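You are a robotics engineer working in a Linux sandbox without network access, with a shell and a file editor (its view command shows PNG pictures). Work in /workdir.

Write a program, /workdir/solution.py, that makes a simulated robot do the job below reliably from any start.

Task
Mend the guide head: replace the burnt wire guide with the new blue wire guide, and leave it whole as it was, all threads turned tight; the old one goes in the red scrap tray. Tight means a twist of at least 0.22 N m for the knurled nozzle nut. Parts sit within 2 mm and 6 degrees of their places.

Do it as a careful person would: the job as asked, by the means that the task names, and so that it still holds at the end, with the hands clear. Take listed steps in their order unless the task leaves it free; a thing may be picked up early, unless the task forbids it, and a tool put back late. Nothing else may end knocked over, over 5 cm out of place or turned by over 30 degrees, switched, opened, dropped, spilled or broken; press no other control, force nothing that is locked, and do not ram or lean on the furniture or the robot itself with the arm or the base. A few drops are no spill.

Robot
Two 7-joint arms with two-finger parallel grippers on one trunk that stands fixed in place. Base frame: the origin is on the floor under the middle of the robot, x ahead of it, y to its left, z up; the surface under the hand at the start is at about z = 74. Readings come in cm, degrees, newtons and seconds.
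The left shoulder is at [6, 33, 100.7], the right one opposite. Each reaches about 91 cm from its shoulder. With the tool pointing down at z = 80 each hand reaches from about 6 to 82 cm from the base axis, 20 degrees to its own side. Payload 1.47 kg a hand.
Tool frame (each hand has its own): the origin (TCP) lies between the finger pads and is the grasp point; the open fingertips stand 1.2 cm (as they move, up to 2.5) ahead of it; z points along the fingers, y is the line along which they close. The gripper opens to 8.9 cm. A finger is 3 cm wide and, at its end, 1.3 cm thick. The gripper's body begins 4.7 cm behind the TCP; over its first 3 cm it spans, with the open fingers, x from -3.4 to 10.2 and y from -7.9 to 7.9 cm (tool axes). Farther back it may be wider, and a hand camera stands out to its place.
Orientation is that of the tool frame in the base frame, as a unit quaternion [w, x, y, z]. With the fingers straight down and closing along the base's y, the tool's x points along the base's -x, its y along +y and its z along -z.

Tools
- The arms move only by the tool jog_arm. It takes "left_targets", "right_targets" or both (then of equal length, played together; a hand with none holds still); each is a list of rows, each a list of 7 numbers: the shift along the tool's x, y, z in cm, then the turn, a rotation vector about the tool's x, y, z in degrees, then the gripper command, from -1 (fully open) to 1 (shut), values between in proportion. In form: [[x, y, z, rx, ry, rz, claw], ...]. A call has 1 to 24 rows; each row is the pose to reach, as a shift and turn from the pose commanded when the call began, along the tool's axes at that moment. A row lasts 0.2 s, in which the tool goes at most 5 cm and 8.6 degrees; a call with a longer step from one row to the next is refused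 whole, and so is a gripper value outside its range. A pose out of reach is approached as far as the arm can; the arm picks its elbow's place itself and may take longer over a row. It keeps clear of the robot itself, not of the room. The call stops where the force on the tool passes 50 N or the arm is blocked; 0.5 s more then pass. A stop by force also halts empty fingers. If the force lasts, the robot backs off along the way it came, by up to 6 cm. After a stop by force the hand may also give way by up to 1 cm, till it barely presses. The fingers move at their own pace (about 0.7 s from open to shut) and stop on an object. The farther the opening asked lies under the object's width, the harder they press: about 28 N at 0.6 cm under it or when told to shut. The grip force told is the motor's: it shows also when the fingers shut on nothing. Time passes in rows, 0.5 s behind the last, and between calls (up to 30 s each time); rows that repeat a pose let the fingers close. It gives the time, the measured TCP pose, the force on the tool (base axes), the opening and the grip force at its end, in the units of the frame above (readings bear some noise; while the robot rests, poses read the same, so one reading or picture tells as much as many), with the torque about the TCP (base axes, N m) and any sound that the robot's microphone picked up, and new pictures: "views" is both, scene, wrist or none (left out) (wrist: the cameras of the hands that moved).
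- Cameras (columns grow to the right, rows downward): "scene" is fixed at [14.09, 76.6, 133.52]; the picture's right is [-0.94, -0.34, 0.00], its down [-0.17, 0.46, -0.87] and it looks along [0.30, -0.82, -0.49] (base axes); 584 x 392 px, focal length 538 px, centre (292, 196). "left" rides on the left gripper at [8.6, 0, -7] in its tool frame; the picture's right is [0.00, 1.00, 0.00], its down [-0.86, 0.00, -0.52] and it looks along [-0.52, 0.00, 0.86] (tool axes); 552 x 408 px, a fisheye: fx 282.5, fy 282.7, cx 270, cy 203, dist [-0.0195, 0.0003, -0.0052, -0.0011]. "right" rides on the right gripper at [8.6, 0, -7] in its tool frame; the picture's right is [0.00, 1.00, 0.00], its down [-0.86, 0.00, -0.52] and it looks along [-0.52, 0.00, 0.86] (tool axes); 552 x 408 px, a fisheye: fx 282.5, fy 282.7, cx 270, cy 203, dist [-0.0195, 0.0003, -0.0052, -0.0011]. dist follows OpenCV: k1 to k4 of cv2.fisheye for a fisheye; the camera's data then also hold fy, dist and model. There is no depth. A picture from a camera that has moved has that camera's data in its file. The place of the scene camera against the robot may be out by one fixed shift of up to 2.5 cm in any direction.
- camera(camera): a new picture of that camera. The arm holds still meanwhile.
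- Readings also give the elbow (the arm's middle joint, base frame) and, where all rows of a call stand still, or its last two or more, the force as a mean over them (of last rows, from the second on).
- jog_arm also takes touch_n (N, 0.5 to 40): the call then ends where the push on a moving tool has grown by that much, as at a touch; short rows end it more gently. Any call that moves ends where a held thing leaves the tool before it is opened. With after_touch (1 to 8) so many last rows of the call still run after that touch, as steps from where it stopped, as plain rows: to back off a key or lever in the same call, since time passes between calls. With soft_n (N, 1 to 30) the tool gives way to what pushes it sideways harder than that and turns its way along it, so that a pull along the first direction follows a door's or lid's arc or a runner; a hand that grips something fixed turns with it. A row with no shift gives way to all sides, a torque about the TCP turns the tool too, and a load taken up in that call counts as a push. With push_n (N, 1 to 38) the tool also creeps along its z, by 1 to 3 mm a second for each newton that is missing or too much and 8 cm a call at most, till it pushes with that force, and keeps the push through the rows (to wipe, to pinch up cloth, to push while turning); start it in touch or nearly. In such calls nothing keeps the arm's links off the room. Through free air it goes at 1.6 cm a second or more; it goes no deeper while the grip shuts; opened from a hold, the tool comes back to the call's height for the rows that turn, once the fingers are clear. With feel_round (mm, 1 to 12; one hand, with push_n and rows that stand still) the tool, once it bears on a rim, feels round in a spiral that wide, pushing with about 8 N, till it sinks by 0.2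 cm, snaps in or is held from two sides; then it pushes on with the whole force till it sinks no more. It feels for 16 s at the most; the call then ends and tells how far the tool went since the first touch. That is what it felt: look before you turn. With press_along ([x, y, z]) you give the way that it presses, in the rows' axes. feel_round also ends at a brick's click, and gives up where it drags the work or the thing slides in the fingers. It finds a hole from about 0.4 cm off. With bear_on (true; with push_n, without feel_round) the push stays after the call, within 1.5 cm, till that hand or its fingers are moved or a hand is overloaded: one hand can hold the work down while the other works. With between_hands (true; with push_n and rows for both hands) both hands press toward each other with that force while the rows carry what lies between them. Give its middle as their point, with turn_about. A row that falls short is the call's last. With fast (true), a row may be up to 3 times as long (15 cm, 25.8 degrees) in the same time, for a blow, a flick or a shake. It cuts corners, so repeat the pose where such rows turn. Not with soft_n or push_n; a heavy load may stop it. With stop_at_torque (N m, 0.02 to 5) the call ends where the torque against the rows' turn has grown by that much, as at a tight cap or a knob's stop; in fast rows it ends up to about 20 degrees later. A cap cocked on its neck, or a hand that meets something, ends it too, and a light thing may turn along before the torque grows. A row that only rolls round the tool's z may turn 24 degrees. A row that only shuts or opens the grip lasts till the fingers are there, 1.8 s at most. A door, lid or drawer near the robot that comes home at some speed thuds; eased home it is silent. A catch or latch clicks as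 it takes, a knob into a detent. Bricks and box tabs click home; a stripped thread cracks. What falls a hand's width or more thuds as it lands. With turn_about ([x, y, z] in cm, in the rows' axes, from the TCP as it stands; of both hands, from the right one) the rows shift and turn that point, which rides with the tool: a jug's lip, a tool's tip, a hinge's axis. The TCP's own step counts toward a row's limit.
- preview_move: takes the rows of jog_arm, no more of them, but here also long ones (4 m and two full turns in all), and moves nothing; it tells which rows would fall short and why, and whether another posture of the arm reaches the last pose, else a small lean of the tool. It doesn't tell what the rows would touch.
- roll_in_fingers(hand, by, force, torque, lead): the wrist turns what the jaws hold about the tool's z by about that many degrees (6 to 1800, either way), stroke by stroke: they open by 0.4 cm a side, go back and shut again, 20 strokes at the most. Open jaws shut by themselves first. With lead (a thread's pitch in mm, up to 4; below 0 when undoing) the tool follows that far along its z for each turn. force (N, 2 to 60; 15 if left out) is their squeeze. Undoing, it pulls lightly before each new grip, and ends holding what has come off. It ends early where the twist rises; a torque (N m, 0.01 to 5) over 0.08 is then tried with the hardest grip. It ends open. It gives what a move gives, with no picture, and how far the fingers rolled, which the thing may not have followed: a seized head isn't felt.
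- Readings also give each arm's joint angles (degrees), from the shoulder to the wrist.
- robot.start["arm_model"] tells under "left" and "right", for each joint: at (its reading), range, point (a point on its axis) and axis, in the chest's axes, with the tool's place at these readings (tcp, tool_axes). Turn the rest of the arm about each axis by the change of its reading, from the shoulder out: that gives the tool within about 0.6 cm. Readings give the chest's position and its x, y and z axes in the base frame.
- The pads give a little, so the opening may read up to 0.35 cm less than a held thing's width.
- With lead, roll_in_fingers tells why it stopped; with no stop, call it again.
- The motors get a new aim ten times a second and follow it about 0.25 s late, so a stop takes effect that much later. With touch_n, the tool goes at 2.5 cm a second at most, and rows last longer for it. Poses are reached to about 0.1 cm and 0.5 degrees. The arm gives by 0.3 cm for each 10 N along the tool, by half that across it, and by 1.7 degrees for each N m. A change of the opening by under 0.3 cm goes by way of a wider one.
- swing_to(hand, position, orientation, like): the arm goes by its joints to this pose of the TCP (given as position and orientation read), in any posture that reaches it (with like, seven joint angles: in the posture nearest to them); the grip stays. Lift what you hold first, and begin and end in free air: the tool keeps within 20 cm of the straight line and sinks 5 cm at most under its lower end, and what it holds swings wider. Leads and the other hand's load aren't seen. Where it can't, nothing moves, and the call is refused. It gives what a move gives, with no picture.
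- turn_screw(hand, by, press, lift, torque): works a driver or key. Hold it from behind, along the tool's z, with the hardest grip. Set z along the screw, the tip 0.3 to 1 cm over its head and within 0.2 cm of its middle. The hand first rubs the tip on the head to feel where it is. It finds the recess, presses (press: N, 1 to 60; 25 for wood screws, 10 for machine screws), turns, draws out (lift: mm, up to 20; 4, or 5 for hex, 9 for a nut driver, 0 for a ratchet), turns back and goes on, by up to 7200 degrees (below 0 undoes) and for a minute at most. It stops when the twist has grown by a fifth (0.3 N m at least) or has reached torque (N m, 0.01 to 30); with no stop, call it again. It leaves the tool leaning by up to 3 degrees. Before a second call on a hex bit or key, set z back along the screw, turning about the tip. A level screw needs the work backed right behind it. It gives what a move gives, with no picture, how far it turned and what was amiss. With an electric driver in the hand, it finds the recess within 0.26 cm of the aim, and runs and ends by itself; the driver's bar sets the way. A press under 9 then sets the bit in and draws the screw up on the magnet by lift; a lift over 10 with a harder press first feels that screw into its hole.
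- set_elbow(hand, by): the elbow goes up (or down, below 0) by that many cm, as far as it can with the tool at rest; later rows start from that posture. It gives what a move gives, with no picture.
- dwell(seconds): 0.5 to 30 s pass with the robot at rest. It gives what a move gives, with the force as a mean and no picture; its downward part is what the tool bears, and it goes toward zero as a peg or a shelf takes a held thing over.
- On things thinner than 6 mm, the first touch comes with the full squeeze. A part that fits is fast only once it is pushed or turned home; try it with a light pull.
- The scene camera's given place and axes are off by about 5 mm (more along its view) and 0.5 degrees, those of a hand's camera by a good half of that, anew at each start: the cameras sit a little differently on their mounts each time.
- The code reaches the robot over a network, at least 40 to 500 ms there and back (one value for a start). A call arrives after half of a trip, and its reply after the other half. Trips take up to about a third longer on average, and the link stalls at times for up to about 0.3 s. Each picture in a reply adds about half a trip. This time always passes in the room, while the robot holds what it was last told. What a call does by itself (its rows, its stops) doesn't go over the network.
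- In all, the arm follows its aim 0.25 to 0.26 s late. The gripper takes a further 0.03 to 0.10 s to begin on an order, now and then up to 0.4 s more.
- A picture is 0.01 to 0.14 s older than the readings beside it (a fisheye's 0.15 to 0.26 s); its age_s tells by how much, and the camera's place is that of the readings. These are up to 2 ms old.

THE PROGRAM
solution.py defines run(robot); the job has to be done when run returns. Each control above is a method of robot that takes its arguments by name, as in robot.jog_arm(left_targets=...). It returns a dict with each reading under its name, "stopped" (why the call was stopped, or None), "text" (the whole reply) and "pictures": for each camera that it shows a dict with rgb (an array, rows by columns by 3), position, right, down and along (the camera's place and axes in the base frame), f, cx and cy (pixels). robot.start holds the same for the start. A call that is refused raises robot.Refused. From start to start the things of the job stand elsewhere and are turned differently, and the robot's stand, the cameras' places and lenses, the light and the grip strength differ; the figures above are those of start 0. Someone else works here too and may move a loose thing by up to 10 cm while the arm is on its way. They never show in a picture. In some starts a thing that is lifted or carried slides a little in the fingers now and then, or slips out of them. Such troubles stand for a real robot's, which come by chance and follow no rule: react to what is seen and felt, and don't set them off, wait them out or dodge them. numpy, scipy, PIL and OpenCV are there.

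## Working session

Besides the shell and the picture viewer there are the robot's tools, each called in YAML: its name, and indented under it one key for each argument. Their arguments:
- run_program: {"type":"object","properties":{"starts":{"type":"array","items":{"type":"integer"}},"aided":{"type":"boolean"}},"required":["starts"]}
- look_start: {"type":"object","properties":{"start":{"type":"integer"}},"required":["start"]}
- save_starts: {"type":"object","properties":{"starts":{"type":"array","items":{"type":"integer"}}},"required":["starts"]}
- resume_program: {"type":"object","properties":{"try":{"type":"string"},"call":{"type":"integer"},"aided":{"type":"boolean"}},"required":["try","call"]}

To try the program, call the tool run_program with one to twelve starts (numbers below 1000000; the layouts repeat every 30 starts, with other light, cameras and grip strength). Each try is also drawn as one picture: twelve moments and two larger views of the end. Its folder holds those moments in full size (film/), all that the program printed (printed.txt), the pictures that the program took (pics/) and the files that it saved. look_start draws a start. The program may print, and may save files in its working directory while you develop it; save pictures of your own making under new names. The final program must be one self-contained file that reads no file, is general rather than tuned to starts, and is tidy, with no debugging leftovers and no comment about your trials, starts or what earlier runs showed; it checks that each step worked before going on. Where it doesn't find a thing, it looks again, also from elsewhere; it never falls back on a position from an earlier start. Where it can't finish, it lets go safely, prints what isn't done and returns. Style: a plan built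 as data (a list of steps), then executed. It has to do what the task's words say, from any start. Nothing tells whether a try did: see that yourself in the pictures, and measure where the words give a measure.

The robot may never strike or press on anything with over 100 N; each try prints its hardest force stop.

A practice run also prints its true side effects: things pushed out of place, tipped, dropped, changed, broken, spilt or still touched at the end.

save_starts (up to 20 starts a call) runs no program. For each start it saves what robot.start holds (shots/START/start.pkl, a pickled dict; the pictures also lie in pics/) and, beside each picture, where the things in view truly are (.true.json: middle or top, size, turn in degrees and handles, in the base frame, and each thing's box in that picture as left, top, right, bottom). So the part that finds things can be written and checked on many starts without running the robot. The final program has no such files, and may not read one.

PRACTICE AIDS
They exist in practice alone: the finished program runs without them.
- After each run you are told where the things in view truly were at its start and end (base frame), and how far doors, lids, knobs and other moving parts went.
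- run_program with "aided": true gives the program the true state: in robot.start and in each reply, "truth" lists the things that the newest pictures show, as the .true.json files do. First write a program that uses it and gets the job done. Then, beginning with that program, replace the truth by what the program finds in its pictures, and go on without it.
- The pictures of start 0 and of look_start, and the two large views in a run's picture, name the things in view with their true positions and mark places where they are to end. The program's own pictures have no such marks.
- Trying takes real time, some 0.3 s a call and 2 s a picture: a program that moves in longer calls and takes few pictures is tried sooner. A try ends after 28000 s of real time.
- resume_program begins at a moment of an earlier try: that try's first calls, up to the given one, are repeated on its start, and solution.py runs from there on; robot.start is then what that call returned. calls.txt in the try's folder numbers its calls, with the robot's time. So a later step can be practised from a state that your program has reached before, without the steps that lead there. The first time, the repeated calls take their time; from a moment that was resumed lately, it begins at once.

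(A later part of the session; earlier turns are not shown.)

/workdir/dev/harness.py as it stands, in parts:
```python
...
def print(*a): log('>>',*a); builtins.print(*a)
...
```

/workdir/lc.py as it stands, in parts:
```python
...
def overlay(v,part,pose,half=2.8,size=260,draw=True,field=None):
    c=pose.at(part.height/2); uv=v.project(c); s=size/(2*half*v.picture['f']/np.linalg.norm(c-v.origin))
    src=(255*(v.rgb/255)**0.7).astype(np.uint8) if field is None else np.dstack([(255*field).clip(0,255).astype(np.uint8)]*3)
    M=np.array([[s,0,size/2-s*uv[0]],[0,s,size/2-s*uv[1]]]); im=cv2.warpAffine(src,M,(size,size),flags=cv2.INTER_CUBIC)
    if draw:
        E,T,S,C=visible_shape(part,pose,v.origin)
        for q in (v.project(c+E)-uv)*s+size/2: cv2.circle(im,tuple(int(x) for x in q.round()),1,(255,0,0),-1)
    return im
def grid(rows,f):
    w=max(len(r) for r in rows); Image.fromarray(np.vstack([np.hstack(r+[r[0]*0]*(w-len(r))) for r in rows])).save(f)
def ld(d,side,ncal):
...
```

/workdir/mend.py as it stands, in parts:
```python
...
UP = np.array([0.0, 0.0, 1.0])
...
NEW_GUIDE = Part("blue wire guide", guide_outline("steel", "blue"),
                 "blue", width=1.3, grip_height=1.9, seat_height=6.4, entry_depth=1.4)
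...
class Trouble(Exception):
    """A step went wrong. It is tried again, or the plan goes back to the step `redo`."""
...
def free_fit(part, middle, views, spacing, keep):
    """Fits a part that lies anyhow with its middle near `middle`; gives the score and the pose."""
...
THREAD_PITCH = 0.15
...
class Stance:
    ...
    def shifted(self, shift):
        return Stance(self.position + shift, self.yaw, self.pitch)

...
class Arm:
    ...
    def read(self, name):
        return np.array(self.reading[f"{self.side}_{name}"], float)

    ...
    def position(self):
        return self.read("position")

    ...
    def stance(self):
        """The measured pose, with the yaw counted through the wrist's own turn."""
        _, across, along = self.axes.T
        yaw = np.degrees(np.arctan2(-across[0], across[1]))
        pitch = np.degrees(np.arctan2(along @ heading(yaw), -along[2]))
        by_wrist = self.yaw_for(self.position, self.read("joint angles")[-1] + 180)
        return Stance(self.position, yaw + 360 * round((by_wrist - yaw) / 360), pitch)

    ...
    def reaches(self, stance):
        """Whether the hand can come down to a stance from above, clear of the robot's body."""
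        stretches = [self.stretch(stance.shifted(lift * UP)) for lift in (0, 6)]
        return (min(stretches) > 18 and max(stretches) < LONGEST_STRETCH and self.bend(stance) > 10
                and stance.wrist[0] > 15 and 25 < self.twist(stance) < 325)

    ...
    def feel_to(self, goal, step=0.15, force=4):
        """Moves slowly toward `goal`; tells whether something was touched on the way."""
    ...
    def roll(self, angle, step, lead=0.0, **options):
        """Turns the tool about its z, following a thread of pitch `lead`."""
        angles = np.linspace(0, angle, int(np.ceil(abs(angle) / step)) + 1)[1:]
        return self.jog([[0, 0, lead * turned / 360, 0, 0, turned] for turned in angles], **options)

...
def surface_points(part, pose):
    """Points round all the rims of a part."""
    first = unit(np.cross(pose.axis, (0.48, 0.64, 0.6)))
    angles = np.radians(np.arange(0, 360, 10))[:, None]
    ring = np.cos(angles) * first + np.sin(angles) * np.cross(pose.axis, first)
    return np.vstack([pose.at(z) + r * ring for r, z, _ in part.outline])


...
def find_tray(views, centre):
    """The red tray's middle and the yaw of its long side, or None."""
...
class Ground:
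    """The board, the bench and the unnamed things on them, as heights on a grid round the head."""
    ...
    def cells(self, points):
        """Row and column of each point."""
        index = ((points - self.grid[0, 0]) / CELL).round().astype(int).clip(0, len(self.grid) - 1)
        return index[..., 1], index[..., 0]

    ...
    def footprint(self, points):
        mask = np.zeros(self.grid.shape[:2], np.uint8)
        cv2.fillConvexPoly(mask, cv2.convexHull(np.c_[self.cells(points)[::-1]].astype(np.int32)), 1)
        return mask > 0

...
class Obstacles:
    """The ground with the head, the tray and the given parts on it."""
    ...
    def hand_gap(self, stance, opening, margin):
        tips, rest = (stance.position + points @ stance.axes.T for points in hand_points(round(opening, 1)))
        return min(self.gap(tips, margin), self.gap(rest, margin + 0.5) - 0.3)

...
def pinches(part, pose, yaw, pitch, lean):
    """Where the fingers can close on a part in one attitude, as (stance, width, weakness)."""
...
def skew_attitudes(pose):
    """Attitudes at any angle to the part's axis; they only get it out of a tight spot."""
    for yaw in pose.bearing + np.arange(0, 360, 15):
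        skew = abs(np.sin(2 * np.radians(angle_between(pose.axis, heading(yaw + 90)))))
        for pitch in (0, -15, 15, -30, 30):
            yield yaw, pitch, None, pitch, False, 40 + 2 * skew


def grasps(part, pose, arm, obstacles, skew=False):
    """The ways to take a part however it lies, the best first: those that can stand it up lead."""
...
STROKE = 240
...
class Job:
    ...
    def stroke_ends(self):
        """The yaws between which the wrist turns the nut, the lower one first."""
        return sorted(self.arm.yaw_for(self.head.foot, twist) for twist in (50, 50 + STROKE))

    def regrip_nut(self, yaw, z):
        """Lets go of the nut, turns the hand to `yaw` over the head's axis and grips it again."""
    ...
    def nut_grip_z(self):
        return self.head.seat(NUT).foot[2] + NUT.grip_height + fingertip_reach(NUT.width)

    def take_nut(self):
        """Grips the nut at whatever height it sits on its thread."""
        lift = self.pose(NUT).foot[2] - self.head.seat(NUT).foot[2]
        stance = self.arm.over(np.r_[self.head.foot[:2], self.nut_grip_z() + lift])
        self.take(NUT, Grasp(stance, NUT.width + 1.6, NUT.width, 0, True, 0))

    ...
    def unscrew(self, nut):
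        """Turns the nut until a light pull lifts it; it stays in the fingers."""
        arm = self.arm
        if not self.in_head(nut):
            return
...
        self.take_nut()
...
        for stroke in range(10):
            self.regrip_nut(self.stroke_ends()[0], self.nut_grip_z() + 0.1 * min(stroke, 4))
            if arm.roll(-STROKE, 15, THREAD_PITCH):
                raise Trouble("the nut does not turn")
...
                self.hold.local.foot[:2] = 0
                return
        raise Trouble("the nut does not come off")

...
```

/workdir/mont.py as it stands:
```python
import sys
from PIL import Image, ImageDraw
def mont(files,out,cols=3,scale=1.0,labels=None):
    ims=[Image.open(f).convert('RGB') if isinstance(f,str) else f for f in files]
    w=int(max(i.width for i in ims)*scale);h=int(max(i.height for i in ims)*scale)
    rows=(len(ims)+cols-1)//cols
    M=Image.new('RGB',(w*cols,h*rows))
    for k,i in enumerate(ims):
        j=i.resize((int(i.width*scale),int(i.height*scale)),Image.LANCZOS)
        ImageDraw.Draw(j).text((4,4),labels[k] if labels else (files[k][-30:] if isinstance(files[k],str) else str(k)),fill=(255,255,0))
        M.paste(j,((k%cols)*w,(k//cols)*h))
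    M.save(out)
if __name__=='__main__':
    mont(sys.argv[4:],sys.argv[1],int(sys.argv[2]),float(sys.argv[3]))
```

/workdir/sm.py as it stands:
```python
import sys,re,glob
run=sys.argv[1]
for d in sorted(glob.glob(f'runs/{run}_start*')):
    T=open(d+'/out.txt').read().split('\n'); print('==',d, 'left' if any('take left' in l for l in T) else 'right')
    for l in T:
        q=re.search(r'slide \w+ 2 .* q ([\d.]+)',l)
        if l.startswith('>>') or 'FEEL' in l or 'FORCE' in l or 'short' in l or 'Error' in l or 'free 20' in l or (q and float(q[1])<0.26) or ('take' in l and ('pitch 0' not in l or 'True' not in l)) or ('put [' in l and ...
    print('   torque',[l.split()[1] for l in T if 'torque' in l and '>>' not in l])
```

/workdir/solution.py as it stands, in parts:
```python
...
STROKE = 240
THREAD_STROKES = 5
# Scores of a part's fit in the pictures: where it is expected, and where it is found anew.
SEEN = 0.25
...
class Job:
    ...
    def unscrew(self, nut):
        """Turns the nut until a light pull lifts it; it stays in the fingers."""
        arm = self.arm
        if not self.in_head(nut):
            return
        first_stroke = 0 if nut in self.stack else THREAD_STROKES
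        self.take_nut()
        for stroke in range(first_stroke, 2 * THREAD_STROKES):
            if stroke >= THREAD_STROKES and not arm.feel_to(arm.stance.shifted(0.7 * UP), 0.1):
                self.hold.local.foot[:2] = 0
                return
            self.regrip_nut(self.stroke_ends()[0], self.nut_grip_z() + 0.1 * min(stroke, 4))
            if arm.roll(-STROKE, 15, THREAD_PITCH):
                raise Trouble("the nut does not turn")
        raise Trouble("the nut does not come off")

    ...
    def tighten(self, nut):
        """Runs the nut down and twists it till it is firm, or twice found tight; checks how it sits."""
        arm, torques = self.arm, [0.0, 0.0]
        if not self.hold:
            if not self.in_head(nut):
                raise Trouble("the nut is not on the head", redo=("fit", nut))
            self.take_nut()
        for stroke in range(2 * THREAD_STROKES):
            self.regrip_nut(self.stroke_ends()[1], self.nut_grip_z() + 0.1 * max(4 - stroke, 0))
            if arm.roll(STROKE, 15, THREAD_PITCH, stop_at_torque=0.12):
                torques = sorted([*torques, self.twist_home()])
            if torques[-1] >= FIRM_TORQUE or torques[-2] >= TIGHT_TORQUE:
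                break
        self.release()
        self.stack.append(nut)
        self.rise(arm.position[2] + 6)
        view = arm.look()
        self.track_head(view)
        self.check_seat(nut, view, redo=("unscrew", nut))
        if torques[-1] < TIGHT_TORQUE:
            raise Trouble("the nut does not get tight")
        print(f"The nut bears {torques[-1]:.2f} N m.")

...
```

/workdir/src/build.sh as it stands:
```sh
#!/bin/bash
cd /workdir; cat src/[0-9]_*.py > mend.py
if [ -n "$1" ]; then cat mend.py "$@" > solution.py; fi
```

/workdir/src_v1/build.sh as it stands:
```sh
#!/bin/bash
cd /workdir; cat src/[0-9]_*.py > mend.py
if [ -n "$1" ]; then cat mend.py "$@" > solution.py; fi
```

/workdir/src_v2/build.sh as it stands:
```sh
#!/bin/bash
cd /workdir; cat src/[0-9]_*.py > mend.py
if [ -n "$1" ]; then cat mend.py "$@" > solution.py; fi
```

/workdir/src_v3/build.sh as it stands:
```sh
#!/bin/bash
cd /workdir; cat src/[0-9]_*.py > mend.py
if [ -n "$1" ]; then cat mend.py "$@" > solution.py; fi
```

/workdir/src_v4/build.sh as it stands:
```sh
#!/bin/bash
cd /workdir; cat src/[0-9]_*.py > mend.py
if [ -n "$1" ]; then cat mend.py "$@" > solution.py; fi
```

```bash
cd /workdir; python3 - <<'E'
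def sub(f,a,b):
    s=open(f).read(); assert s.count(a)==1,(f,a,s.count(a)); open(f,'w').write(s.replace(a,b))
J='src/5_job.py'
sub(J,'''        first_stroke = 0 if nut in self.stack else THREAD_STROKES
        self.take_nut()
        for stroke in range(first_stroke, 2 * THREAD_STROKES):
            if stroke >= THREAD_STROKES and not arm.feel_to(arm.stance.shifted(0.7 * UP), 0.1):
                self.hold.local.foot[:2] = 0
                return
            self.regrip_nut(self.stroke_ends()[0], self.nut_grip_z() + 0.1 * min(stroke, 4))
            if arm.roll(-STROKE, 15, THREAD_PITCH):
                raise Trouble("the nut does not turn")
''','''        seated = nut in self.stack
        self.take_nut()
        if not seated:  # A nut caught on the start of the thread is freed by turning it on a little first.
            self.regrip_nut(self.stroke_ends()[0] + 60, arm.position[2])
            arm.roll(60, 15, THREAD_PITCH)
        for stroke in range(10):
            self.regrip_nut(self.stroke_ends()[0], self.nut_grip_z() + 0.1 * min(stroke, 4))
            if arm.roll(-STROKE, 15, THREAD_PITCH):
                raise Trouble("the nut does not turn")
            if not arm.feel_to(arm.stance.shifted(0.7 * UP), 0.1):
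                self.hold.local.foot[:2] = 0
                return
''')
sub(J,"for stroke in range(2 * THREAD_STROKES):","for stroke in range(10):")
sub(J,"THREAD_STROKES = 5\n","")
E
src/build.sh; awk 'length>108' mend.py; grep -n -A14 "DROP.*blue" runs/030_start15/out.txt | cut -c1-150; grep "free 25" runs/030_start15/out.txt | tail -8 | cut -c1-130
```

```text
91:   DROP 396 blue wire guide row 2 of 10 [37.74 -5.88 89.7 ]
92->> fit blue wire guide: the part left the fingers
93-[398] t 700.80 recover right 
94-[401] t 706.00 survey right
95-    spot 0.82 [32.97  7.67 74.98] 12
96-    [411] head [33.07  7.78 74.98] 12.66 moved [0.1  0.11 0.  ] n 31
97-    tray [34.81 -4.87 74.98] 5.71 [34.8, -4.8, 76.2]
98-[411] t 721.60 fit right blue wire guide
99-[411] t 721.60 locate right blue wire guide
100-    [411] free 40 q 0.34 at [37.53 -3.7  77.08] tilt 154 err [-0.07  0.2   0.68] true tilt 108 dt 1.11
101-    [424] free 25 q 0.40 at [37.64 -3.88 76.41] tilt 108 err [0.04 0.02 0.01] true tilt 108 dt 1.95
102->> fit blue wire guide: the fingers cannot get at the blue wire guide
103-[424] t 747.40 recover right 
104-[426] t 3.00 survey left
105-    spot 0.82 [32.97  7.78 74.98] 12
    [455] free 25 q 0.41 at [37.63 -3.88 76.51] tilt 108 err [0.03 0.02 0.11] true tilt 108 dt 2.16
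    [486] free 25 q 0.40 at [37.61 -3.86 76.37] tilt 107 err [ 0.01  0.04 -0.03] true tilt 108 dt 2.70
    [486] free 25 q 0.40 at [37.62 -3.86 76.37] tilt 107 err [ 0.02  0.04 -0.03] true tilt 108 dt 2.22
    [522] free 25 q 0.39 at [37.64 -3.9  76.57] tilt 112 err [ 0.04 -0.    0.17] true tilt 108 dt 1.98
    [556] free 25 q 0.40 at [37.62 -3.87 76.4 ] tilt 107 err [ 0.02  0.03 -0.  ] true tilt 108 dt 1.99
    [599] free 25 q 0.36 at [37.64 -3.9  76.5 ] tilt 111 err [ 0.04 -0.    0.1 ] true tilt 108 dt 2.24
    [633] free 25 q 0.40 at [37.64 -3.85 76.42] tilt 106 err [0.04 0.05 0.02] true tilt 108 dt 2.03
    [676] free 25 q 0.38 at [37.63 -3.89 76.39] tilt 107 err [ 0.03  0.01 -0.01] true tilt 108 dt 1.97
```

```bash
cd /workdir; cat > t17.py <<'E'
from lc import *
arm,head,S,near=ld('030_start15','right',411); V=near(424); middle=np.array([37.6,-3.9,76.4])
q,p=free_fit(NEW_GUIDE,middle,V,25,6); print(q,p)
tray=find_tray(S,head.foot); g=Ground(S+V,head,tray,{NEW_GUIDE:p}); ob=Obstacles(g,head,tray,{})
h=np.dstack([((ob.heights-73.5)*30).clip(0,255).astype(np.uint8)]*3); h[g.footprint(surface_points(NEW_GUIDE,p))]=(0,0,255)
r,c=g.cells(middle); h=cv2.resize(h[r-32:r+33,c-32:c+33][::-1],(390,390),interpolation=0)
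grid([[overlay(v,NEW_GUIDE,p,7,390,False) for v in V]+[h]],'/tmp/o.png')
for sk in (0,1): print(len(grasps(NEW_GUIDE,p,arm,ob,sk)))
out=[]
for yaw,pitch,lean,*_ in skew_attitudes(p):
    for st,w,wk in pinches(NEW_GUIDE,p,yaw,pitch,lean):
        if arm.reaches(st): out.append((round(min(ob.hand_gap(st,w+.8,.25),ob.hand_gap(st,w,0)+.3),2),round(ob.hand_gap(st,w+.8,0),2),round(yaw),pitch,round(w,2),round(wk,2)))
print(sorted(out)[-8:])
E
python3 t17.py
```

```text
0.3697216633104572 Pose(foot=array([37.94, -5.17, 77.23]), axis=array([-0.18,  0.87, -0.46]))
0
0
[(np.float64(-1.25), np.float64(-1.25), 116, 0, np.float64(2.02), 0.53), (np.float64(-1.25), np.float64(-1.25), 116, 0, np.float64(2.02), 0.53), (np.float64(-1.25), np.float64(-1.25), 116, 0, np.float64(2.02), 0.53), (np.float64(-1.25), np.float64(-1.25), 296, 0, np.float64(2.02), 0.53), (np.float64(-1.25), np.float64(-1.25), 296, 0, np.float64(2.02), 0.53), (np.float64(-1.25), np.float64(-1.25), 296, 0, np.float64(2.02), 0.53), (np.float64(-1.25), np.float64(-1.25), 296, 0, np.float64(2.02), 0.53), (np.float64(-1.25), np.float64(-1.25), 296, 0, np.float64(2.02), 0.53)]
```

View /tmp/o.png

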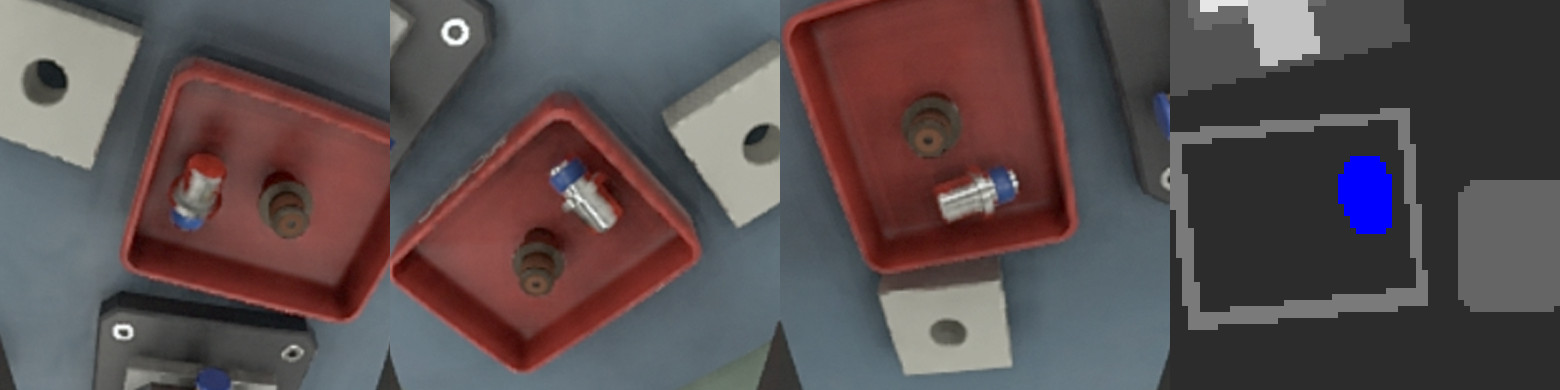

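```bash
cd /workdir; src/build.sh dev/harness.py; python3 -c "import solution"; rm -f out.txt
```

```text
(no output)
```

run_program:
  starts: [310,311,312,313,314,315,316,317,318,319]

```text
start 310: the program ran to its end; ended at 831 s after 503 calls; force stops 0; side effects: none; picture: runs/032_start310/film.png
truly, at the start (base frame, cm): blue wire guide middle [38.4, -5.8, 76.4], turned -107.0 degrees; jet nozzle middle [33.0, 8.0, 85.3], turned -90.0 degrees; knurled nozzle nut middle [33.0, 8.0, 83.3], turned -90.0 degrees; red scrap tray top [31.0, -9.0, 75.4], turned -90.0 degrees; red scrap tray middle [31.0, -9.0, 76.2], turned -90.0 degrees; guide head middle [33.0, 8.0, 78.9], turned -90.0 degrees; guide kit board middle [37.0, 8.0, 75.4], turned -90.0 degrees; red parts case middle [43.0, -40.5, 74.8], turned 7.0 degrees; guide head leaflet middle [71.7, 11.7, 87.3], turned -84.0 degrees; blue parts case middle [29.0, -41.0, 74.8], turned -8.0 degrees
truly, at the end (base frame, cm): blue wire guide middle [33.0, 7.9, 82.8], turned -92.0 degrees; jet nozzle middle [33.0, 7.9, 85.3], turned -90.0 degrees; knurled nozzle nut middle [33.0, 7.9, 83.3], turned 29.0 degrees; burnt wire guide middle [31.1, -9.1, 76.8], turned -103.0 degrees; red scrap tray top [31.0, -9.0, 75.4], turned -90.0 degrees; guide head middle [33.0, 7.9, 78.9], turned -91.0 degrees; guide kit board middle [37.0, 8.0, 75.4], turned -90.0 degrees; red scrap tray middle [31.0, -9.0, 76.2], turned -90.0 degrees; guide head leaflet middle [71.7, 11.7, 87.3], turned -84.0 degrees
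truly, parts that move: brown mailer left inner wall turns from 90 (shut) to 0 (open) degrees: 0 at the start, 0 to 0 on the way, 0 at the end
The nut bears 0.30 N m.
Done: the new guide is in the head and the burnt one in the tray.

start 311: the program ran to its end; ended at 1210 s after 755 calls; force stops 0; side effects: none; picture: runs/032_start311/film.png
truly, at the start (base frame, cm): blue wire guide middle [47.0, -10.8, 76.4], turned -144.0 degrees; jet nozzle middle [33.0, 8.0, 85.3], turned -90.0 degrees; knurled nozzle nut middle [33.0, 8.0, 83.3], turned -90.0 degrees; red scrap tray top [34.4, -9.0, 75.4], turned 168.0 degrees; guide head middle [33.0, 8.0, 78.9], turned -90.0 degrees; red scrap tray middle [34.4, -9.0, 76.2], turned 168.0 degrees; guide kit board middle [37.0, 8.0, 75.4], turned -90.0 degrees; guide head leaflet middle [68.4, -1.7, 87.3], turned -96.0 degrees
truly, at the end (base frame, cm): blue wire guide middle [33.1, 8.0, 82.8], turned -120.0 degrees; jet nozzle middle [33.1, 8.0, 85.3], turned -92.0 degrees; knurled nozzle nut middle [33.1, 8.0, 83.3], turned 27.0 degrees; burnt wire guide middle [34.5, -9.2, 76.8], turned 163.0 degrees; red scrap tray top [34.4, -9.0, 75.4], turned 168.0 degrees; guide head middle [33.1, 8.0, 78.9], turned -92.0 degrees; guide kit board middle [37.0, 8.0, 75.4], turned -90.0 degrees; red scrap tray middle [34.4, -9.0, 76.2], turned 168.0 degrees; guide head leaflet middle [68.4, -1.7, 87.3], turned -96.0 degrees
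truly, parts that move: brown mailer left inner wall turns from 90 (shut) to 0 (open) degrees: 0 at the start, 0 to 0 on the way, 0 at the end
set aside retaining ring: the part left the fingers
The nut bears 0.35 N m.
Done: the new guide is in the head and the burnt one in the tray.

start 312: the program ran to its end; ended at 867 s after 614 calls; force stops 0; side effects: none; picture: runs/032_start312/film.png
truly, at the start (base frame, cm): blue wire guide middle [38.2, 2.6, 76.4], turned 140.0 degrees; jet nozzle middle [33.0, 13.0, 85.3], turned -90.0 degrees; knurled nozzle nut middle [33.0, 13.0, 83.3], turned -90.0 degrees; red scrap tray top [41.6, -7.8, 75.4], turned 159.0 degrees; red scrap tray middle [41.6, -7.8, 76.2], turned 159.0 degrees; guide head middle [33.0, 13.0, 78.9], turned -90.0 degrees; guide kit board middle [37.0, 13.0, 75.4], turned -90.0 degrees; guide head leaflet middle [70.1, 9.3, 87.3], turned -93.0 degrees; red parts case middle [43.0, -35.5, 74.8], turned 7.0 degrees; blue parts case middle [29.0, -36.0, 74.8], turned -8.0 degrees
truly, at the end (base frame, cm): jet nozzle middle [32.9, 13.1, 85.3], turned -94.0 degrees; knurled nozzle nut middle [32.9, 13.1, 83.3], turned 98.0 degrees; burnt wire guide middle [41.7, -7.9, 76.8], turned -43.0 degrees; red scrap tray top [41.6, -7.8, 75.4], turned 159.0 degrees; guide head middle [32.9, 13.1, 78.9], turned -91.0 degrees; guide kit board middle [37.0, 13.0, 75.4], turned -90.0 degrees; red scrap tray middle [41.6, -7.8, 76.2], turned 159.0 degrees; brown mailer left inner wall middle [33.1, -47.6, 74.1], turned to 0.0 degrees (shut 90.0, open 0.0); blue parts case middle [29.0, -36.0, 74.8], turned -8.0 degrees; brown mailer left wall top middle [33.1, -50.8, 74.1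], turned to 0.0 degrees (shut 90.0, open 0.0); brown mailer left outer wall middle [33.1, -54.0, 74.1], turned to -0.0 degrees (shut 90.0, open 0.0); brown mailer left front ear middle [25.1, -55.0, 74.1], turned to -0.0 degrees (shut 90.0, open 0.0); red parts case middle [43.0, -35.5, 74.8], turned 7.0 degrees; brown mailer left back ear middle [41.1, -54.9, 74.1], turned to 0.0 degrees (shut 90.0, open 0.0); guide head leaflet middle [70.1, 9.3, 87.3], turned -93.0 degrees; brown mailer front wall middle [25.0, -66.0, 74.1], turned to -0.0 degrees (shut 90.0, open 0.0)
truly, parts that move: brown mailer left inner wall turns from 90 (shut) to 0 (open) degrees: 0 at the start, 0 to 0 on the way, 0 at the end; brown mailer left wall top turns from 90 (shut) to 0 (open) degrees: 0 at the start, 0 to 0 on the way, 0 at the end; brown mailer left outer wall turns from 90 (shut) to 0 (open) degrees: -0 at the start, -0 to -0 on the way, -0 at the end; brown mailer left front ear turns from 90 (shut) to 0 (open) degrees: -0 at the start, -0 to -0 on the way, -0 at the end; brown mailer left back ear turns from 90 (shut) to 0 (open) degrees: 0 at the start, 0 to 0 on the way, 0 at the end; brown mailer front wall turns from 90 (shut) to 0 (open) degrees: -0 at the start, -0 to -0 on the way, -0 at the end
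The nut bears 0.31 N m.
Done: the new guide is in the head and the burnt one in the tray.

start 313: the program ran to its end; ended at 1049 s after 693 calls; force stops 0; side effects: none; picture: runs/032_start313/film.png
truly, at the start (base frame, cm): blue wire guide middle [49.1, -10.3, 76.4], turned -102.0 degrees; jet nozzle middle [33.0, 3.0, 85.3], turned -90.0 degrees; knurled nozzle nut middle [33.0, 3.0, 83.3], turned -90.0 degrees; red scrap tray top [31.0, -14.0, 75.4], turned -90.0 degrees; guide head middle [33.0, 3.0, 78.9], turned -90.0 degrees; guide kit board middle [37.0, 3.0, 75.4], turned -90.0 degrees; red scrap tray middle [31.0, -14.0, 76.2], turned -90.0 degrees
truly, at the end (base frame, cm): blue wire guide middle [33.0, 3.0, 82.8], turned -164.0 degrees; jet nozzle middle [33.0, 3.0, 85.3], turned -90.0 degrees; knurled nozzle nut middle [33.0, 3.0, 83.3], turned 30.0 degrees; burnt wire guide middle [31.1, -14.0, 76.8], turned -102.0 degrees; red scrap tray top [31.0, -14.0, 75.4], turned -90.0 degrees; guide head middle [33.0, 3.0, 78.9], turned -91.0 degrees; guide kit board middle [37.0, 3.0, 75.4], turned -90.0 degrees; red scrap tray middle [31.0, -14.0, 76.2], turned -90.0 degrees; guide head leaflet middle [73.1, 2.1, 87.3], turned -94.0 degrees
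truly, parts that move: brown mailer left inner wall turns from 90 (shut) to 0 (open) degrees: 0 at the start, 0 to 0 on the way, 0 at the end; brown mailer left wall top turns from 90 (shut) to 0 (open) degrees: 0 at the start, 0 to 0 on the way, 0 at the end; brown mailer left outer wall turns from 90 (shut) to 0 (open) degrees: -0 at the start, -0 to -0 on the way, -0 at the end; brown mailer left back ear turns from 90 (shut) to 0 (open) degrees: 0 at the start, 0 to 0 on the way, 0 at the end; brown mailer left lid wing turns from 90 (shut) to 0 (open) degrees: 0 at the start, 0 to 0 on the way, 0 at the end
fit blue wire guide: the part left the fingers
fit blue wire guide: the part left the fingers
The nut bears 0.32 N m.
Done: the new guide is in the head and the burnt one in the tray.

start 314: the program ran to its end; ended at 807 s after 505 calls; force stops 0; side effects: none; picture: runs/032_start314/film.png
truly, at the start (base frame, cm): blue wire guide middle [45.8, 5.8, 76.4], turned -39.0 degrees; jet nozzle middle [38.0, 8.0, 85.3], turned -90.0 degrees; knurled nozzle nut middle [38.0, 8.0, 83.3], turned -90.0 degrees; red scrap tray top [46.6, -15.6, 75.4], turned -145.0 degrees; guide head middle [38.0, 8.0, 78.9], turned -90.0 degrees; red scrap tray middle [46.6, -15.6, 76.2], turned -145.0 degrees; guide kit board middle [42.0, 8.0, 75.4], turned -90.0 degrees
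truly, at the end (base frame, cm): jet nozzle middle [38.0, 8.0, 85.3], turned -91.0 degrees; knurled nozzle nut middle [38.0, 8.0, 83.3], turned -129.0 degrees; burnt wire guide middle [46.7, -15.7, 76.8], turned 17.0 degrees; red scrap tray top [46.6, -15.6, 75.4], turned -145.0 degrees; guide head middle [38.0, 8.0, 78.9], turned -90.0 degrees; guide kit board middle [42.0, 8.0, 75.4], turned -90.0 degrees; red scrap tray middle [46.6, -15.6, 76.2], turned -145.0 degrees; blue parts case middle [34.0, -41.0, 74.8], turned -8.0 degrees; guide head leaflet middle [72.7, 4.0, 87.3], turned -88.0 degrees; brown mailer left inner wall middle [38.1, -52.6, 74.1], turned to 0.0 degrees (shut 90.0, open 0.0); brown mailer left wall top middle [38.1, -55.8, 74.1], turned to 0.0 degrees (shut 90.0, open 0.0); brown mailer left front ear middle [30.1, -60.0, 74.1], turned to -0.0 degrees (shut 90.0, open 0.0); brown mailer left outer wall middle [38.1, -59.0, 74.1], turned to -0.0 degrees (shut 90.0, open 0.0); red parts case middle [48.0, -40.5, 74.8], turned 7.0 degrees; brown mailer left back ear middle [46.1, -60.0, 74.1], turned to 0.0 degrees (shut 90.0, open 0.0); brown mailer front wall middle [30.0, -71.0, 74.1], turned to -0.0 degrees (shut 90.0, open 0.0)
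truly, parts that move: brown mailer left inner wall turns from 90 (shut) to 0 (open) degrees: 0 at the start, 0 to 0 on the way, 0 at the end; brown mailer left wall top turns from 90 (shut) to 0 (open) degrees: 0 at the start, 0 to 0 on the way, 0 at the end; brown mailer left front ear turns from 90 (shut) to 0 (open) degrees: -0 at the start, -0 to -0 on the way, -0 at the end; brown mailer left outer wall turns from 90 (shut) to 0 (open) degrees: -0 at the start, -0 to -0 on the way, -0 at the end; brown mailer left back ear turns from 90 (shut) to 0 (open) degrees: 0 at the start, 0 to 0 on the way, 0 at the end; brown mailer front wall turns from 90 (shut) to 0 (open) degrees: -0 at the start, -0 to -0 on the way, -0 at the end
fit nozzle nut: the nozzle nut is not where it was
The nut bears 0.30 N m.
Done: the new guide is in the head and the burnt one in the tray.

start 315: the program ran to its end; ended at 1054 s after 784 calls; force stops 0; side effects: none; picture: runs/032_start315/film.png
truly, at the start (base frame, cm): blue wire guide middle [38.3, -13.0, 76.4], turned 5.0 degrees; jet nozzle middle [33.0, 8.0, 85.3], turned -90.0 degrees; knurled nozzle nut middle [33.0, 8.0, 83.3], turned -90.0 degrees; red scrap tray top [34.8, -4.8, 75.4], turned -175.0 degrees; red scrap tray middle [34.8, -4.8, 76.2], turned -175.0 degrees; guide head middle [33.0, 8.0, 78.9], turned -90.0 degrees; guide kit board middle [37.0, 8.0, 75.4], turned -90.0 degrees; guide head leaflet middle [70.8, 15.1, 87.3], turned -92.0 degrees; red parts case middle [43.0, -40.5, 74.8], turned 7.0 degrees; blue parts case middle [29.0, -41.0, 74.8], turned -8.0 degrees
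truly, at the end (base frame, cm): blue wire guide middle [33.0, 8.0, 82.8], turned 75.0 degrees; jet nozzle middle [33.0, 8.0, 85.3], turned -86.0 degrees; knurled nozzle nut middle [33.0, 8.0, 83.3], turned 27.0 degrees; burnt wire guide middle [34.8, -4.9, 76.8], turned -178.0 degrees; red scrap tray top [34.8, -4.8, 75.4], turned -175.0 degrees; guide head middle [33.0, 8.0, 78.9], turned -92.0 degrees; guide kit board middle [37.0, 8.0, 75.4], turned -90.0 degrees; red scrap tray middle [34.8, -4.8, 76.2], turned -175.0 degrees; guide head leaflet middle [70.8, 15.1, 87.3], turned -92.0 degrees
truly, parts that move: brown mailer left inner wall turns from 90 (shut) to 0 (open) degrees: 0 at the start, 0 to 0 on the way, 0 at the end; brown mailer left wall top turns from 90 (shut) to 0 (open) degrees: 0 at the start, 0 to 0 on the way, 0 at the end
fit retaining ring: the part left the fingers
The nut bears 0.34 N m.
Done: the new guide is in the head and the burnt one in the tray.

start 316: the program ran to its end; ended at 700 s after 469 calls; force stops 0; side effects: none; picture: runs/032_start316/film.png
truly, at the start (base frame, cm): blue wire guide middle [37.4, 22.5, 76.4], turned -109.0 degrees; jet nozzle middle [38.0, 13.0, 85.3], turned -90.0 degrees; knurled nozzle nut middle [38.0, 13.0, 83.3], turned -90.0 degrees; red scrap tray top [37.9, -1.6, 75.4], turned 45.0 degrees; red scrap tray middle [37.9, -1.6, 76.2], turned 45.0 degrees; guide head middle [38.0, 13.0, 78.9], turned -90.0 degrees; guide kit board middle [42.0, 13.0, 75.4], turned -90.0 degrees; guide head leaflet middle [78.0, 15.8, 87.3], turned -86.0 degrees; red parts case middle [48.0, -35.5, 74.8], turned 7.0 degrees
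truly, at the end (base frame, cm): jet nozzle middle [38.1, 13.0, 85.3], turned -91.0 degrees; knurled nozzle nut middle [38.1, 13.0, 83.3], turned 103.0 degrees; burnt wire guide middle [38.0, -1.9, 76.8], turned 30.0 degrees; red scrap tray top [37.9, -1.6, 75.4], turned 45.0 degrees; guide head middle [38.1, 13.0, 78.9], turned -91.0 degrees; guide kit board middle [42.0, 13.0, 75.4], turned -90.0 degrees; red scrap tray middle [37.9, -1.6, 76.2], turned 45.0 degrees; blue parts case middle [34.0, -36.0, 74.8], turned -8.0 degrees; brown mailer left front ear middle [30.1, -55.0, 74.1], turned to -0.0 degrees (shut 90.0, open 0.0); brown mailer left inner wall middle [38.1, -47.6, 74.1], turned to 0.0 degrees (shut 90.0, open 0.0); brown mailer left wall top middle [38.1, -50.8, 74.1], turned to 0.0 degrees (shut 90.0, open 0.0); brown mailer left outer wall middle [38.1, -54.0, 74.1], turned to -0.0 degrees (shut 90.0, open 0.0); brown mailer left back ear middle [46.1, -55.0, 74.1], turned to 0.0 degrees (shut 90.0, open 0.0); red parts case middle [48.0, -35.5, 74.8], turned 7.0 degrees; brown mailer front wall middle [30.0, -66.0, 74.1], turned to -0.0 degrees (shut 90.0, open 0.0); guide head leaflet middle [78.0, 15.8, 87.3], turned -86.0 degrees
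truly, parts that move: brown mailer left front ear turns from 90 (shut) to 0 (open) degrees: -0 at the start, -0 to -0 on the way, -0 at the end; brown mailer left inner wall turns from 90 (shut) to 0 (open) degrees: 0 at the start, 0 to 0 on the way, 0 at the end; brown mailer left wall top turns from 90 (shut) to 0 (open) degrees: 0 at the start, 0 to 0 on the way, 0 at the end; brown mailer left outer wall turns from 90 (shut) to 0 (open) degrees: -0 at the start, -0 to -0 on the way, -0 at the end; brown mailer left back ear turns from 90 (shut) to 0 (open) degrees: 0 at the start, 0 to 0 on the way, 0 at the end; brown mailer front wall turns from 90 (shut) to 0 (open) degrees: -0 at the start, -0 to -0 on the way, -0 at the end
The nut bears 0.33 N m.
Done: the new guide is in the head and the burnt one in the tray.

start 317: the program ran to its end; ended at 1133 s after 681 calls; force stops 0; side effects: none; picture: runs/032_start317/film.png
truly, at the start (base frame, cm): blue wire guide middle [41.1, 2.0, 76.4], turned 40.0 degrees; jet nozzle middle [33.0, -2.0, 85.3], turned -90.0 degrees; knurled nozzle nut middle [33.0, -2.0, 83.3], turned -90.0 degrees; red scrap tray top [40.0, -22.6, 75.4], turned -40.0 degrees; red scrap tray middle [40.0, -22.6, 76.2], turned -40.0 degrees; guide head middle [33.0, -2.0, 78.9], turned -90.0 degrees; guide kit board middle [37.0, -2.0, 75.4], turned -90.0 degrees; red parts case middle [43.0, -50.5, 74.8], turned 7.0 degrees; blue parts case middle [29.0, -51.0, 74.8], turned -8.0 degrees; guide head leaflet middle [68.6, 11.7, 87.3], turned -83.0 degrees
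truly, at the end (base frame, cm): jet nozzle middle [33.1, -1.9, 85.3], turned -91.0 degrees; knurled nozzle nut middle [33.0, -2.0, 83.3], turned -85.0 degrees; burnt wire guide middle [39.9, -22.7, 76.8], turned -51.0 degrees; red scrap tray top [40.0, -22.6, 75.4], turned -40.0 degrees; guide head middle [33.0, -2.0, 78.9], turned -91.0 degrees; guide kit board middle [37.0, -2.0, 75.4], turned -90.0 degrees; red scrap tray middle [40.0, -22.6, 76.2], turned -40.0 degrees; blue parts case middle [29.0, -51.0, 74.8], turned -8.0 degrees; red parts case middle [43.0, -50.5, 74.8], turned 7.0 degrees; brown mailer left inner wall middle [33.1, -62.6, 74.1], turned to 0.0 degrees (shut 90.0, open 0.0); guide head leaflet middle [68.6, 11.7, 87.3], turned -83.0 degrees; brown mailer left wall top middle [33.1, -65.8, 74.1], turned to 0.0 degrees (shut 90.0, open 0.0); brown mailer left outer wall middle [33.1, -69.0, 74.1], turned to -0.0 degrees (shut 90.0, open 0.0); brown mailer left front ear middle [25.1, -70.0, 74.1], turned to -0.0 degrees (shut 90.0, open 0.0)
truly, parts that move: brown mailer left inner wall turns from 90 (shut) to 0 (open) degrees: 0 at the start, 0 to 0 on the way, 0 at the end; brown mailer left wall top turns from 90 (shut) to 0 (open) degrees: 0 at the start, 0 to 0 on the way, 0 at the end; brown mailer left outer wall turns from 90 (shut) to 0 (open) degrees: -0 at the start, -0 to -0 on the way, -0 at the end; brown mailer left front ear turns from 90 (shut) to 0 (open) degrees: -0 at the start, -0 to -0 on the way, -0 at the end
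set aside nozzle nut: something holds the hand down
set aside nozzle nut: the nut is back on its thread
fit blue wire guide: the part left the fingers
The nut bears 0.31 N m.
Done: the new guide is in the head and the burnt one in the tray.

start 318: the program ran to its end; ended at 707 s after 456 calls; force stops 0; side effects: none; picture: runs/032_start318/film.png
truly, at the start (base frame, cm): blue wire guide middle [24.9, 15.7, 76.4], turned 64.0 degrees; jet nozzle middle [33.0, 18.0, 85.3], turned -90.0 degrees; knurled nozzle nut middle [33.0, 18.0, 83.3], turned -90.0 degrees; red scrap tray top [47.0, 17.1, 75.4], turned -89.0 degrees; guide head middle [33.0, 18.0, 78.9], turned -90.0 degrees; guide kit board middle [37.0, 18.0, 75.4], turned -90.0 degrees; red scrap tray middle [47.0, 17.1, 76.2], turned -89.0 degrees; guide head leaflet middle [71.2, 23.5, 87.3], turned -85.0 degrees
truly, at the end (base frame, cm): jet nozzle middle [33.0, 18.0, 85.3], turned -91.0 degrees; knurled nozzle nut middle [33.0, 18.0, 83.3], turned 119.0 degrees; burnt wire guide middle [47.2, 17.2, 76.8], turned 69.0 degrees; red scrap tray top [47.0, 17.1, 75.4], turned -89.0 degrees; guide head middle [33.0, 18.0, 78.9], turned -90.0 degrees; guide kit board middle [37.0, 18.0, 75.4], turned -90.0 degrees; red scrap tray middle [47.0, 17.1, 76.2], turned -89.0 degrees; brown mailer left wall top middle [33.1, -45.8, 74.1], turned to 0.0 degrees (shut 90.0, open 0.0); brown mailer left front ear middle [25.1, -50.0, 74.1], turned to -0.0 degrees (shut 90.0, open 0.0); brown mailer left inner wall middle [33.1, -42.6, 74.1], turned to 0.0 degrees (shut 90.0, open 0.0); brown mailer left outer wall middle [33.1, -49.0, 74.1], turned to -0.0 degrees (shut 90.0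, open 0.0); blue parts case middle [29.0, -31.0, 74.8], turned -8.0 degrees; brown mailer left back ear middle [41.1, -49.9, 74.1], turned to 0.0 degrees (shut 90.0, open 0.0); brown mailer front wall middle [25.0, -61.0, 74.1], turned to -0.0 degrees (shut 90.0, open 0.0); brown mailer middle [33.1, -61.0, 74.1], turned -90.0 degrees; red parts case middle [43.0, -30.5, 74.8], turned 7.0 degrees
truly, parts that move: brown mailer left wall top turns from 90 (shut) to 0 (open) degrees: 0 at the start, 0 to 0 on the way, 0 at the end; brown mailer left front ear turns from 90 (shut) to 0 (open) degrees: -0 at the start, -0 to -0 on the way, -0 at the end; brown mailer left inner wall turns from 90 (shut) to 0 (open) degrees: 0 at the start, 0 to 0 on the way, 0 at the end; brown mailer left outer wall turns from 90 (shut) to 0 (open) degrees: -0 at the start, -0 to -0 on the way, -0 at the end; brown mailer left back ear turns from 90 (shut) to 0 (open) degrees: 0 at the start, 0 to 0 on the way, 0 at the end; brown mailer front wall turns from 90 (shut) to 0 (open) degrees: -0 at the start, -0 to -0 on the way, -0 at the end; brown mailer back wall turns from 90 (shut) to 0 (open) degrees: -0 at the start, -0 to -0 on the way, -0 at the end; brown mailer left lid wing turns from 90 (shut) to 0 (open) degrees: 0 at the start, 0 to 0 on the way, 0 at the end
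The nut bears 0.31 N m.
Done: the new guide is in the head and the burnt one in the tray.

start 319: the program ran to its end; ended at 1025 s after 673 calls; force stops 0; side effects: none; picture: runs/032_start319/film.png
truly, at the start (base frame, cm): blue wire guide middle [45.9, -17.1, 76.4], turned 167.0 degrees; jet nozzle middle [38.0, 3.0, 85.3], turned -90.0 degrees; knurled nozzle nut middle [38.0, 3.0, 83.3], turned -90.0 degrees; red scrap tray top [36.0, -14.0, 75.4], turned -90.0 degrees; guide head middle [38.0, 3.0, 78.9], turned -90.0 degrees; guide kit board middle [42.0, 3.0, 75.4], turned -90.0 degrees; red scrap tray middle [36.0, -14.0, 76.2], turned -90.0 degrees; red parts case middle [48.0, -45.5, 74.8], turned 7.0 degrees; blue parts case middle [34.0, -46.0, 74.8], turned -8.0 degrees; guide head leaflet middle [74.0, -2.1, 87.3], turned -89.0 degrees
truly, at the end (base frame, cm): jet nozzle middle [38.0, 3.0, 85.3], turned -93.0 degrees; knurled nozzle nut middle [38.0, 3.0, 83.3], turned 90.0 degrees; burnt wire guide middle [36.1, -14.1, 76.8], turned -104.0 degrees; red scrap tray top [36.0, -14.0, 75.4], turned -90.0 degrees; guide head middle [38.0, 3.0, 78.9], turned -92.0 degrees; guide kit board middle [42.0, 3.0, 75.4], turned -90.0 degrees; red scrap tray middle [36.0, -14.0, 76.2], turned -90.0 degrees; blue parts case middle [34.0, -46.0, 74.8], turned -8.0 degrees; guide head leaflet middle [74.0, -2.1, 87.3], turned -89.0 degrees; brown mailer left inner wall middle [38.1, -57.6, 74.1], turned to 0.0 degrees (shut 90.0, open 0.0); red parts case middle [48.0, -45.5, 74.8], turned 7.0 degrees; brown mailer left wall top middle [38.1, -60.7, 74.1], turned to 0.0 degrees (shut 90.0, open 0.0); brown mailer left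 front ear middle [30.1, -65.0, 74.1], turned to -0.0 degrees (shut 90.0, open 0.0); brown mailer left outer wall middle [38.1, -64.0, 74.1], turned to -0.0 degrees (shut 90.0, open 0.0); brown mailer left back ear middle [46.1, -64.9, 74.1], turned to 0.0 degrees (shut 90.0, open 0.0)
truly, parts that move: brown mailer left inner wall turns from 90 (shut) to 0 (open) degrees: 0 at the start, 0 to 0 on the way, 0 at the end; brown mailer left wall top turns from 90 (shut) to 0 (open) degrees: 0 at the start, 0 to 0 on the way, 0 at the end; brown mailer left front ear turns from 90 (shut) to 0 (open) degrees: -0 at the start, -0 to -0 on the way, -0 at the end; brown mailer left outer wall turns from 90 (shut) to 0 (open) degrees: -0 at the start, -0 to -0 on the way, -0 at the end; brown mailer left back ear turns from 90 (shut) to 0 (open) degrees: 0 at the start, 0 to 0 on the way, 0 at the end
The nut bears 0.38 N m.
Done: the new guide is in the head and the burnt one in the tray.
```

```bash
cd /workdir; python3 sm.py 032 | grep -v "short\|Done\|bears" | cut -c1-140; sed -n 8,20p runs/032_start317/out.txt | cut -c1-120
```

```text
== runs/032_start310 right
   torque ['0.30']
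== runs/032_start311 right
>> set aside retaining ring: the part left the fingers
   torque ['0.30', '0.35']
== runs/032_start312 left
      FEEL ROUND
   torque ['0.28', '0.31']
== runs/032_start313 right
>> fit blue wire guide: the part left the fingers
  [232] take right [ 40.59 -24.5   76.97] twist 104.01 pitch 0 put 0.00 False open 4.69 cost 41.57
>> fit blue wire guide: the part left the fingers
  [274] take right [ 41.8  -25.47  76.69] twist 162.79 pitch 0 put 0.00 False open 2.80 cost 19.78
  [308] take right [40.25 18.76 78.03] twist 170.73 pitch -30 put 33.00 True open 3.60 cost 3.23
  [320] put [42.03 19.03 77.97] twist 243.69 pitch 33.00
      FEEL ROUND
   torque ['0.32']
== runs/032_start314 left
    [322] slide nut 2 1.50 q 0.02 moved [ 1.6  -1.46  0.  ]
>> fit nozzle nut: the nozzle nut is not where it was
   torque ['0.30']
== runs/032_start315 right
>> fit retaining ring: the part left the fingers
   torque ['0.27', '0.34']
== runs/032_start316 left
   torque ['0.33']
== runs/032_start317 left
>> set aside nozzle nut: something holds the hand down
  [95] put [44.48 -4.96 77.64] twist 200.00 pitch -0.20
>> set aside nozzle nut: the nut is back on its thread
>> fit blue wire guide: the part left the fingers
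    [332] slide guide 2 0.20 q 0.06 moved [-0.02 -0.07  0.  ]
      FEEL ROUND
   torque ['0.31']
== runs/032_start318 left
   torque ['0.31']
== runs/032_start319 left
      FEEL ROUND
   torque ['0.28', '0.38']
[30] t 62.10 unscrew left nozzle nut
  [30] take left [32.99 -1.96 84.7 ] twist 50.00 pitch 0.00 put 0.00 True open 6.10 cost 0.00
    [38] head [33.   -1.97 75.01] 0.08 moved [ 0.01 -0.    0.  ] n 6
    [38] slide nut 2 1.50 q 0.53 moved [ 0.02 -0.01  0.  ]
    [44] slide nut 2 0.20 q 0.37 moved [0.03 0.   0.  ]
    hold [-0.03  0.    2.62] w 4.47
[94] t 169.70 set_aside left nozzle nut
  [94] put [44.49 -4.96 77.63] twist 200.00 pitch 0.00
>> set aside nozzle nut: something holds the hand down
[95] t 171.30 recover left 
  [95] put [44.48 -4.96 77.64] twist 200.00 pitch -0.20
[101] t 180.20 survey left
    spot 0.66 [32.99 -2.06 75.01] -2
```

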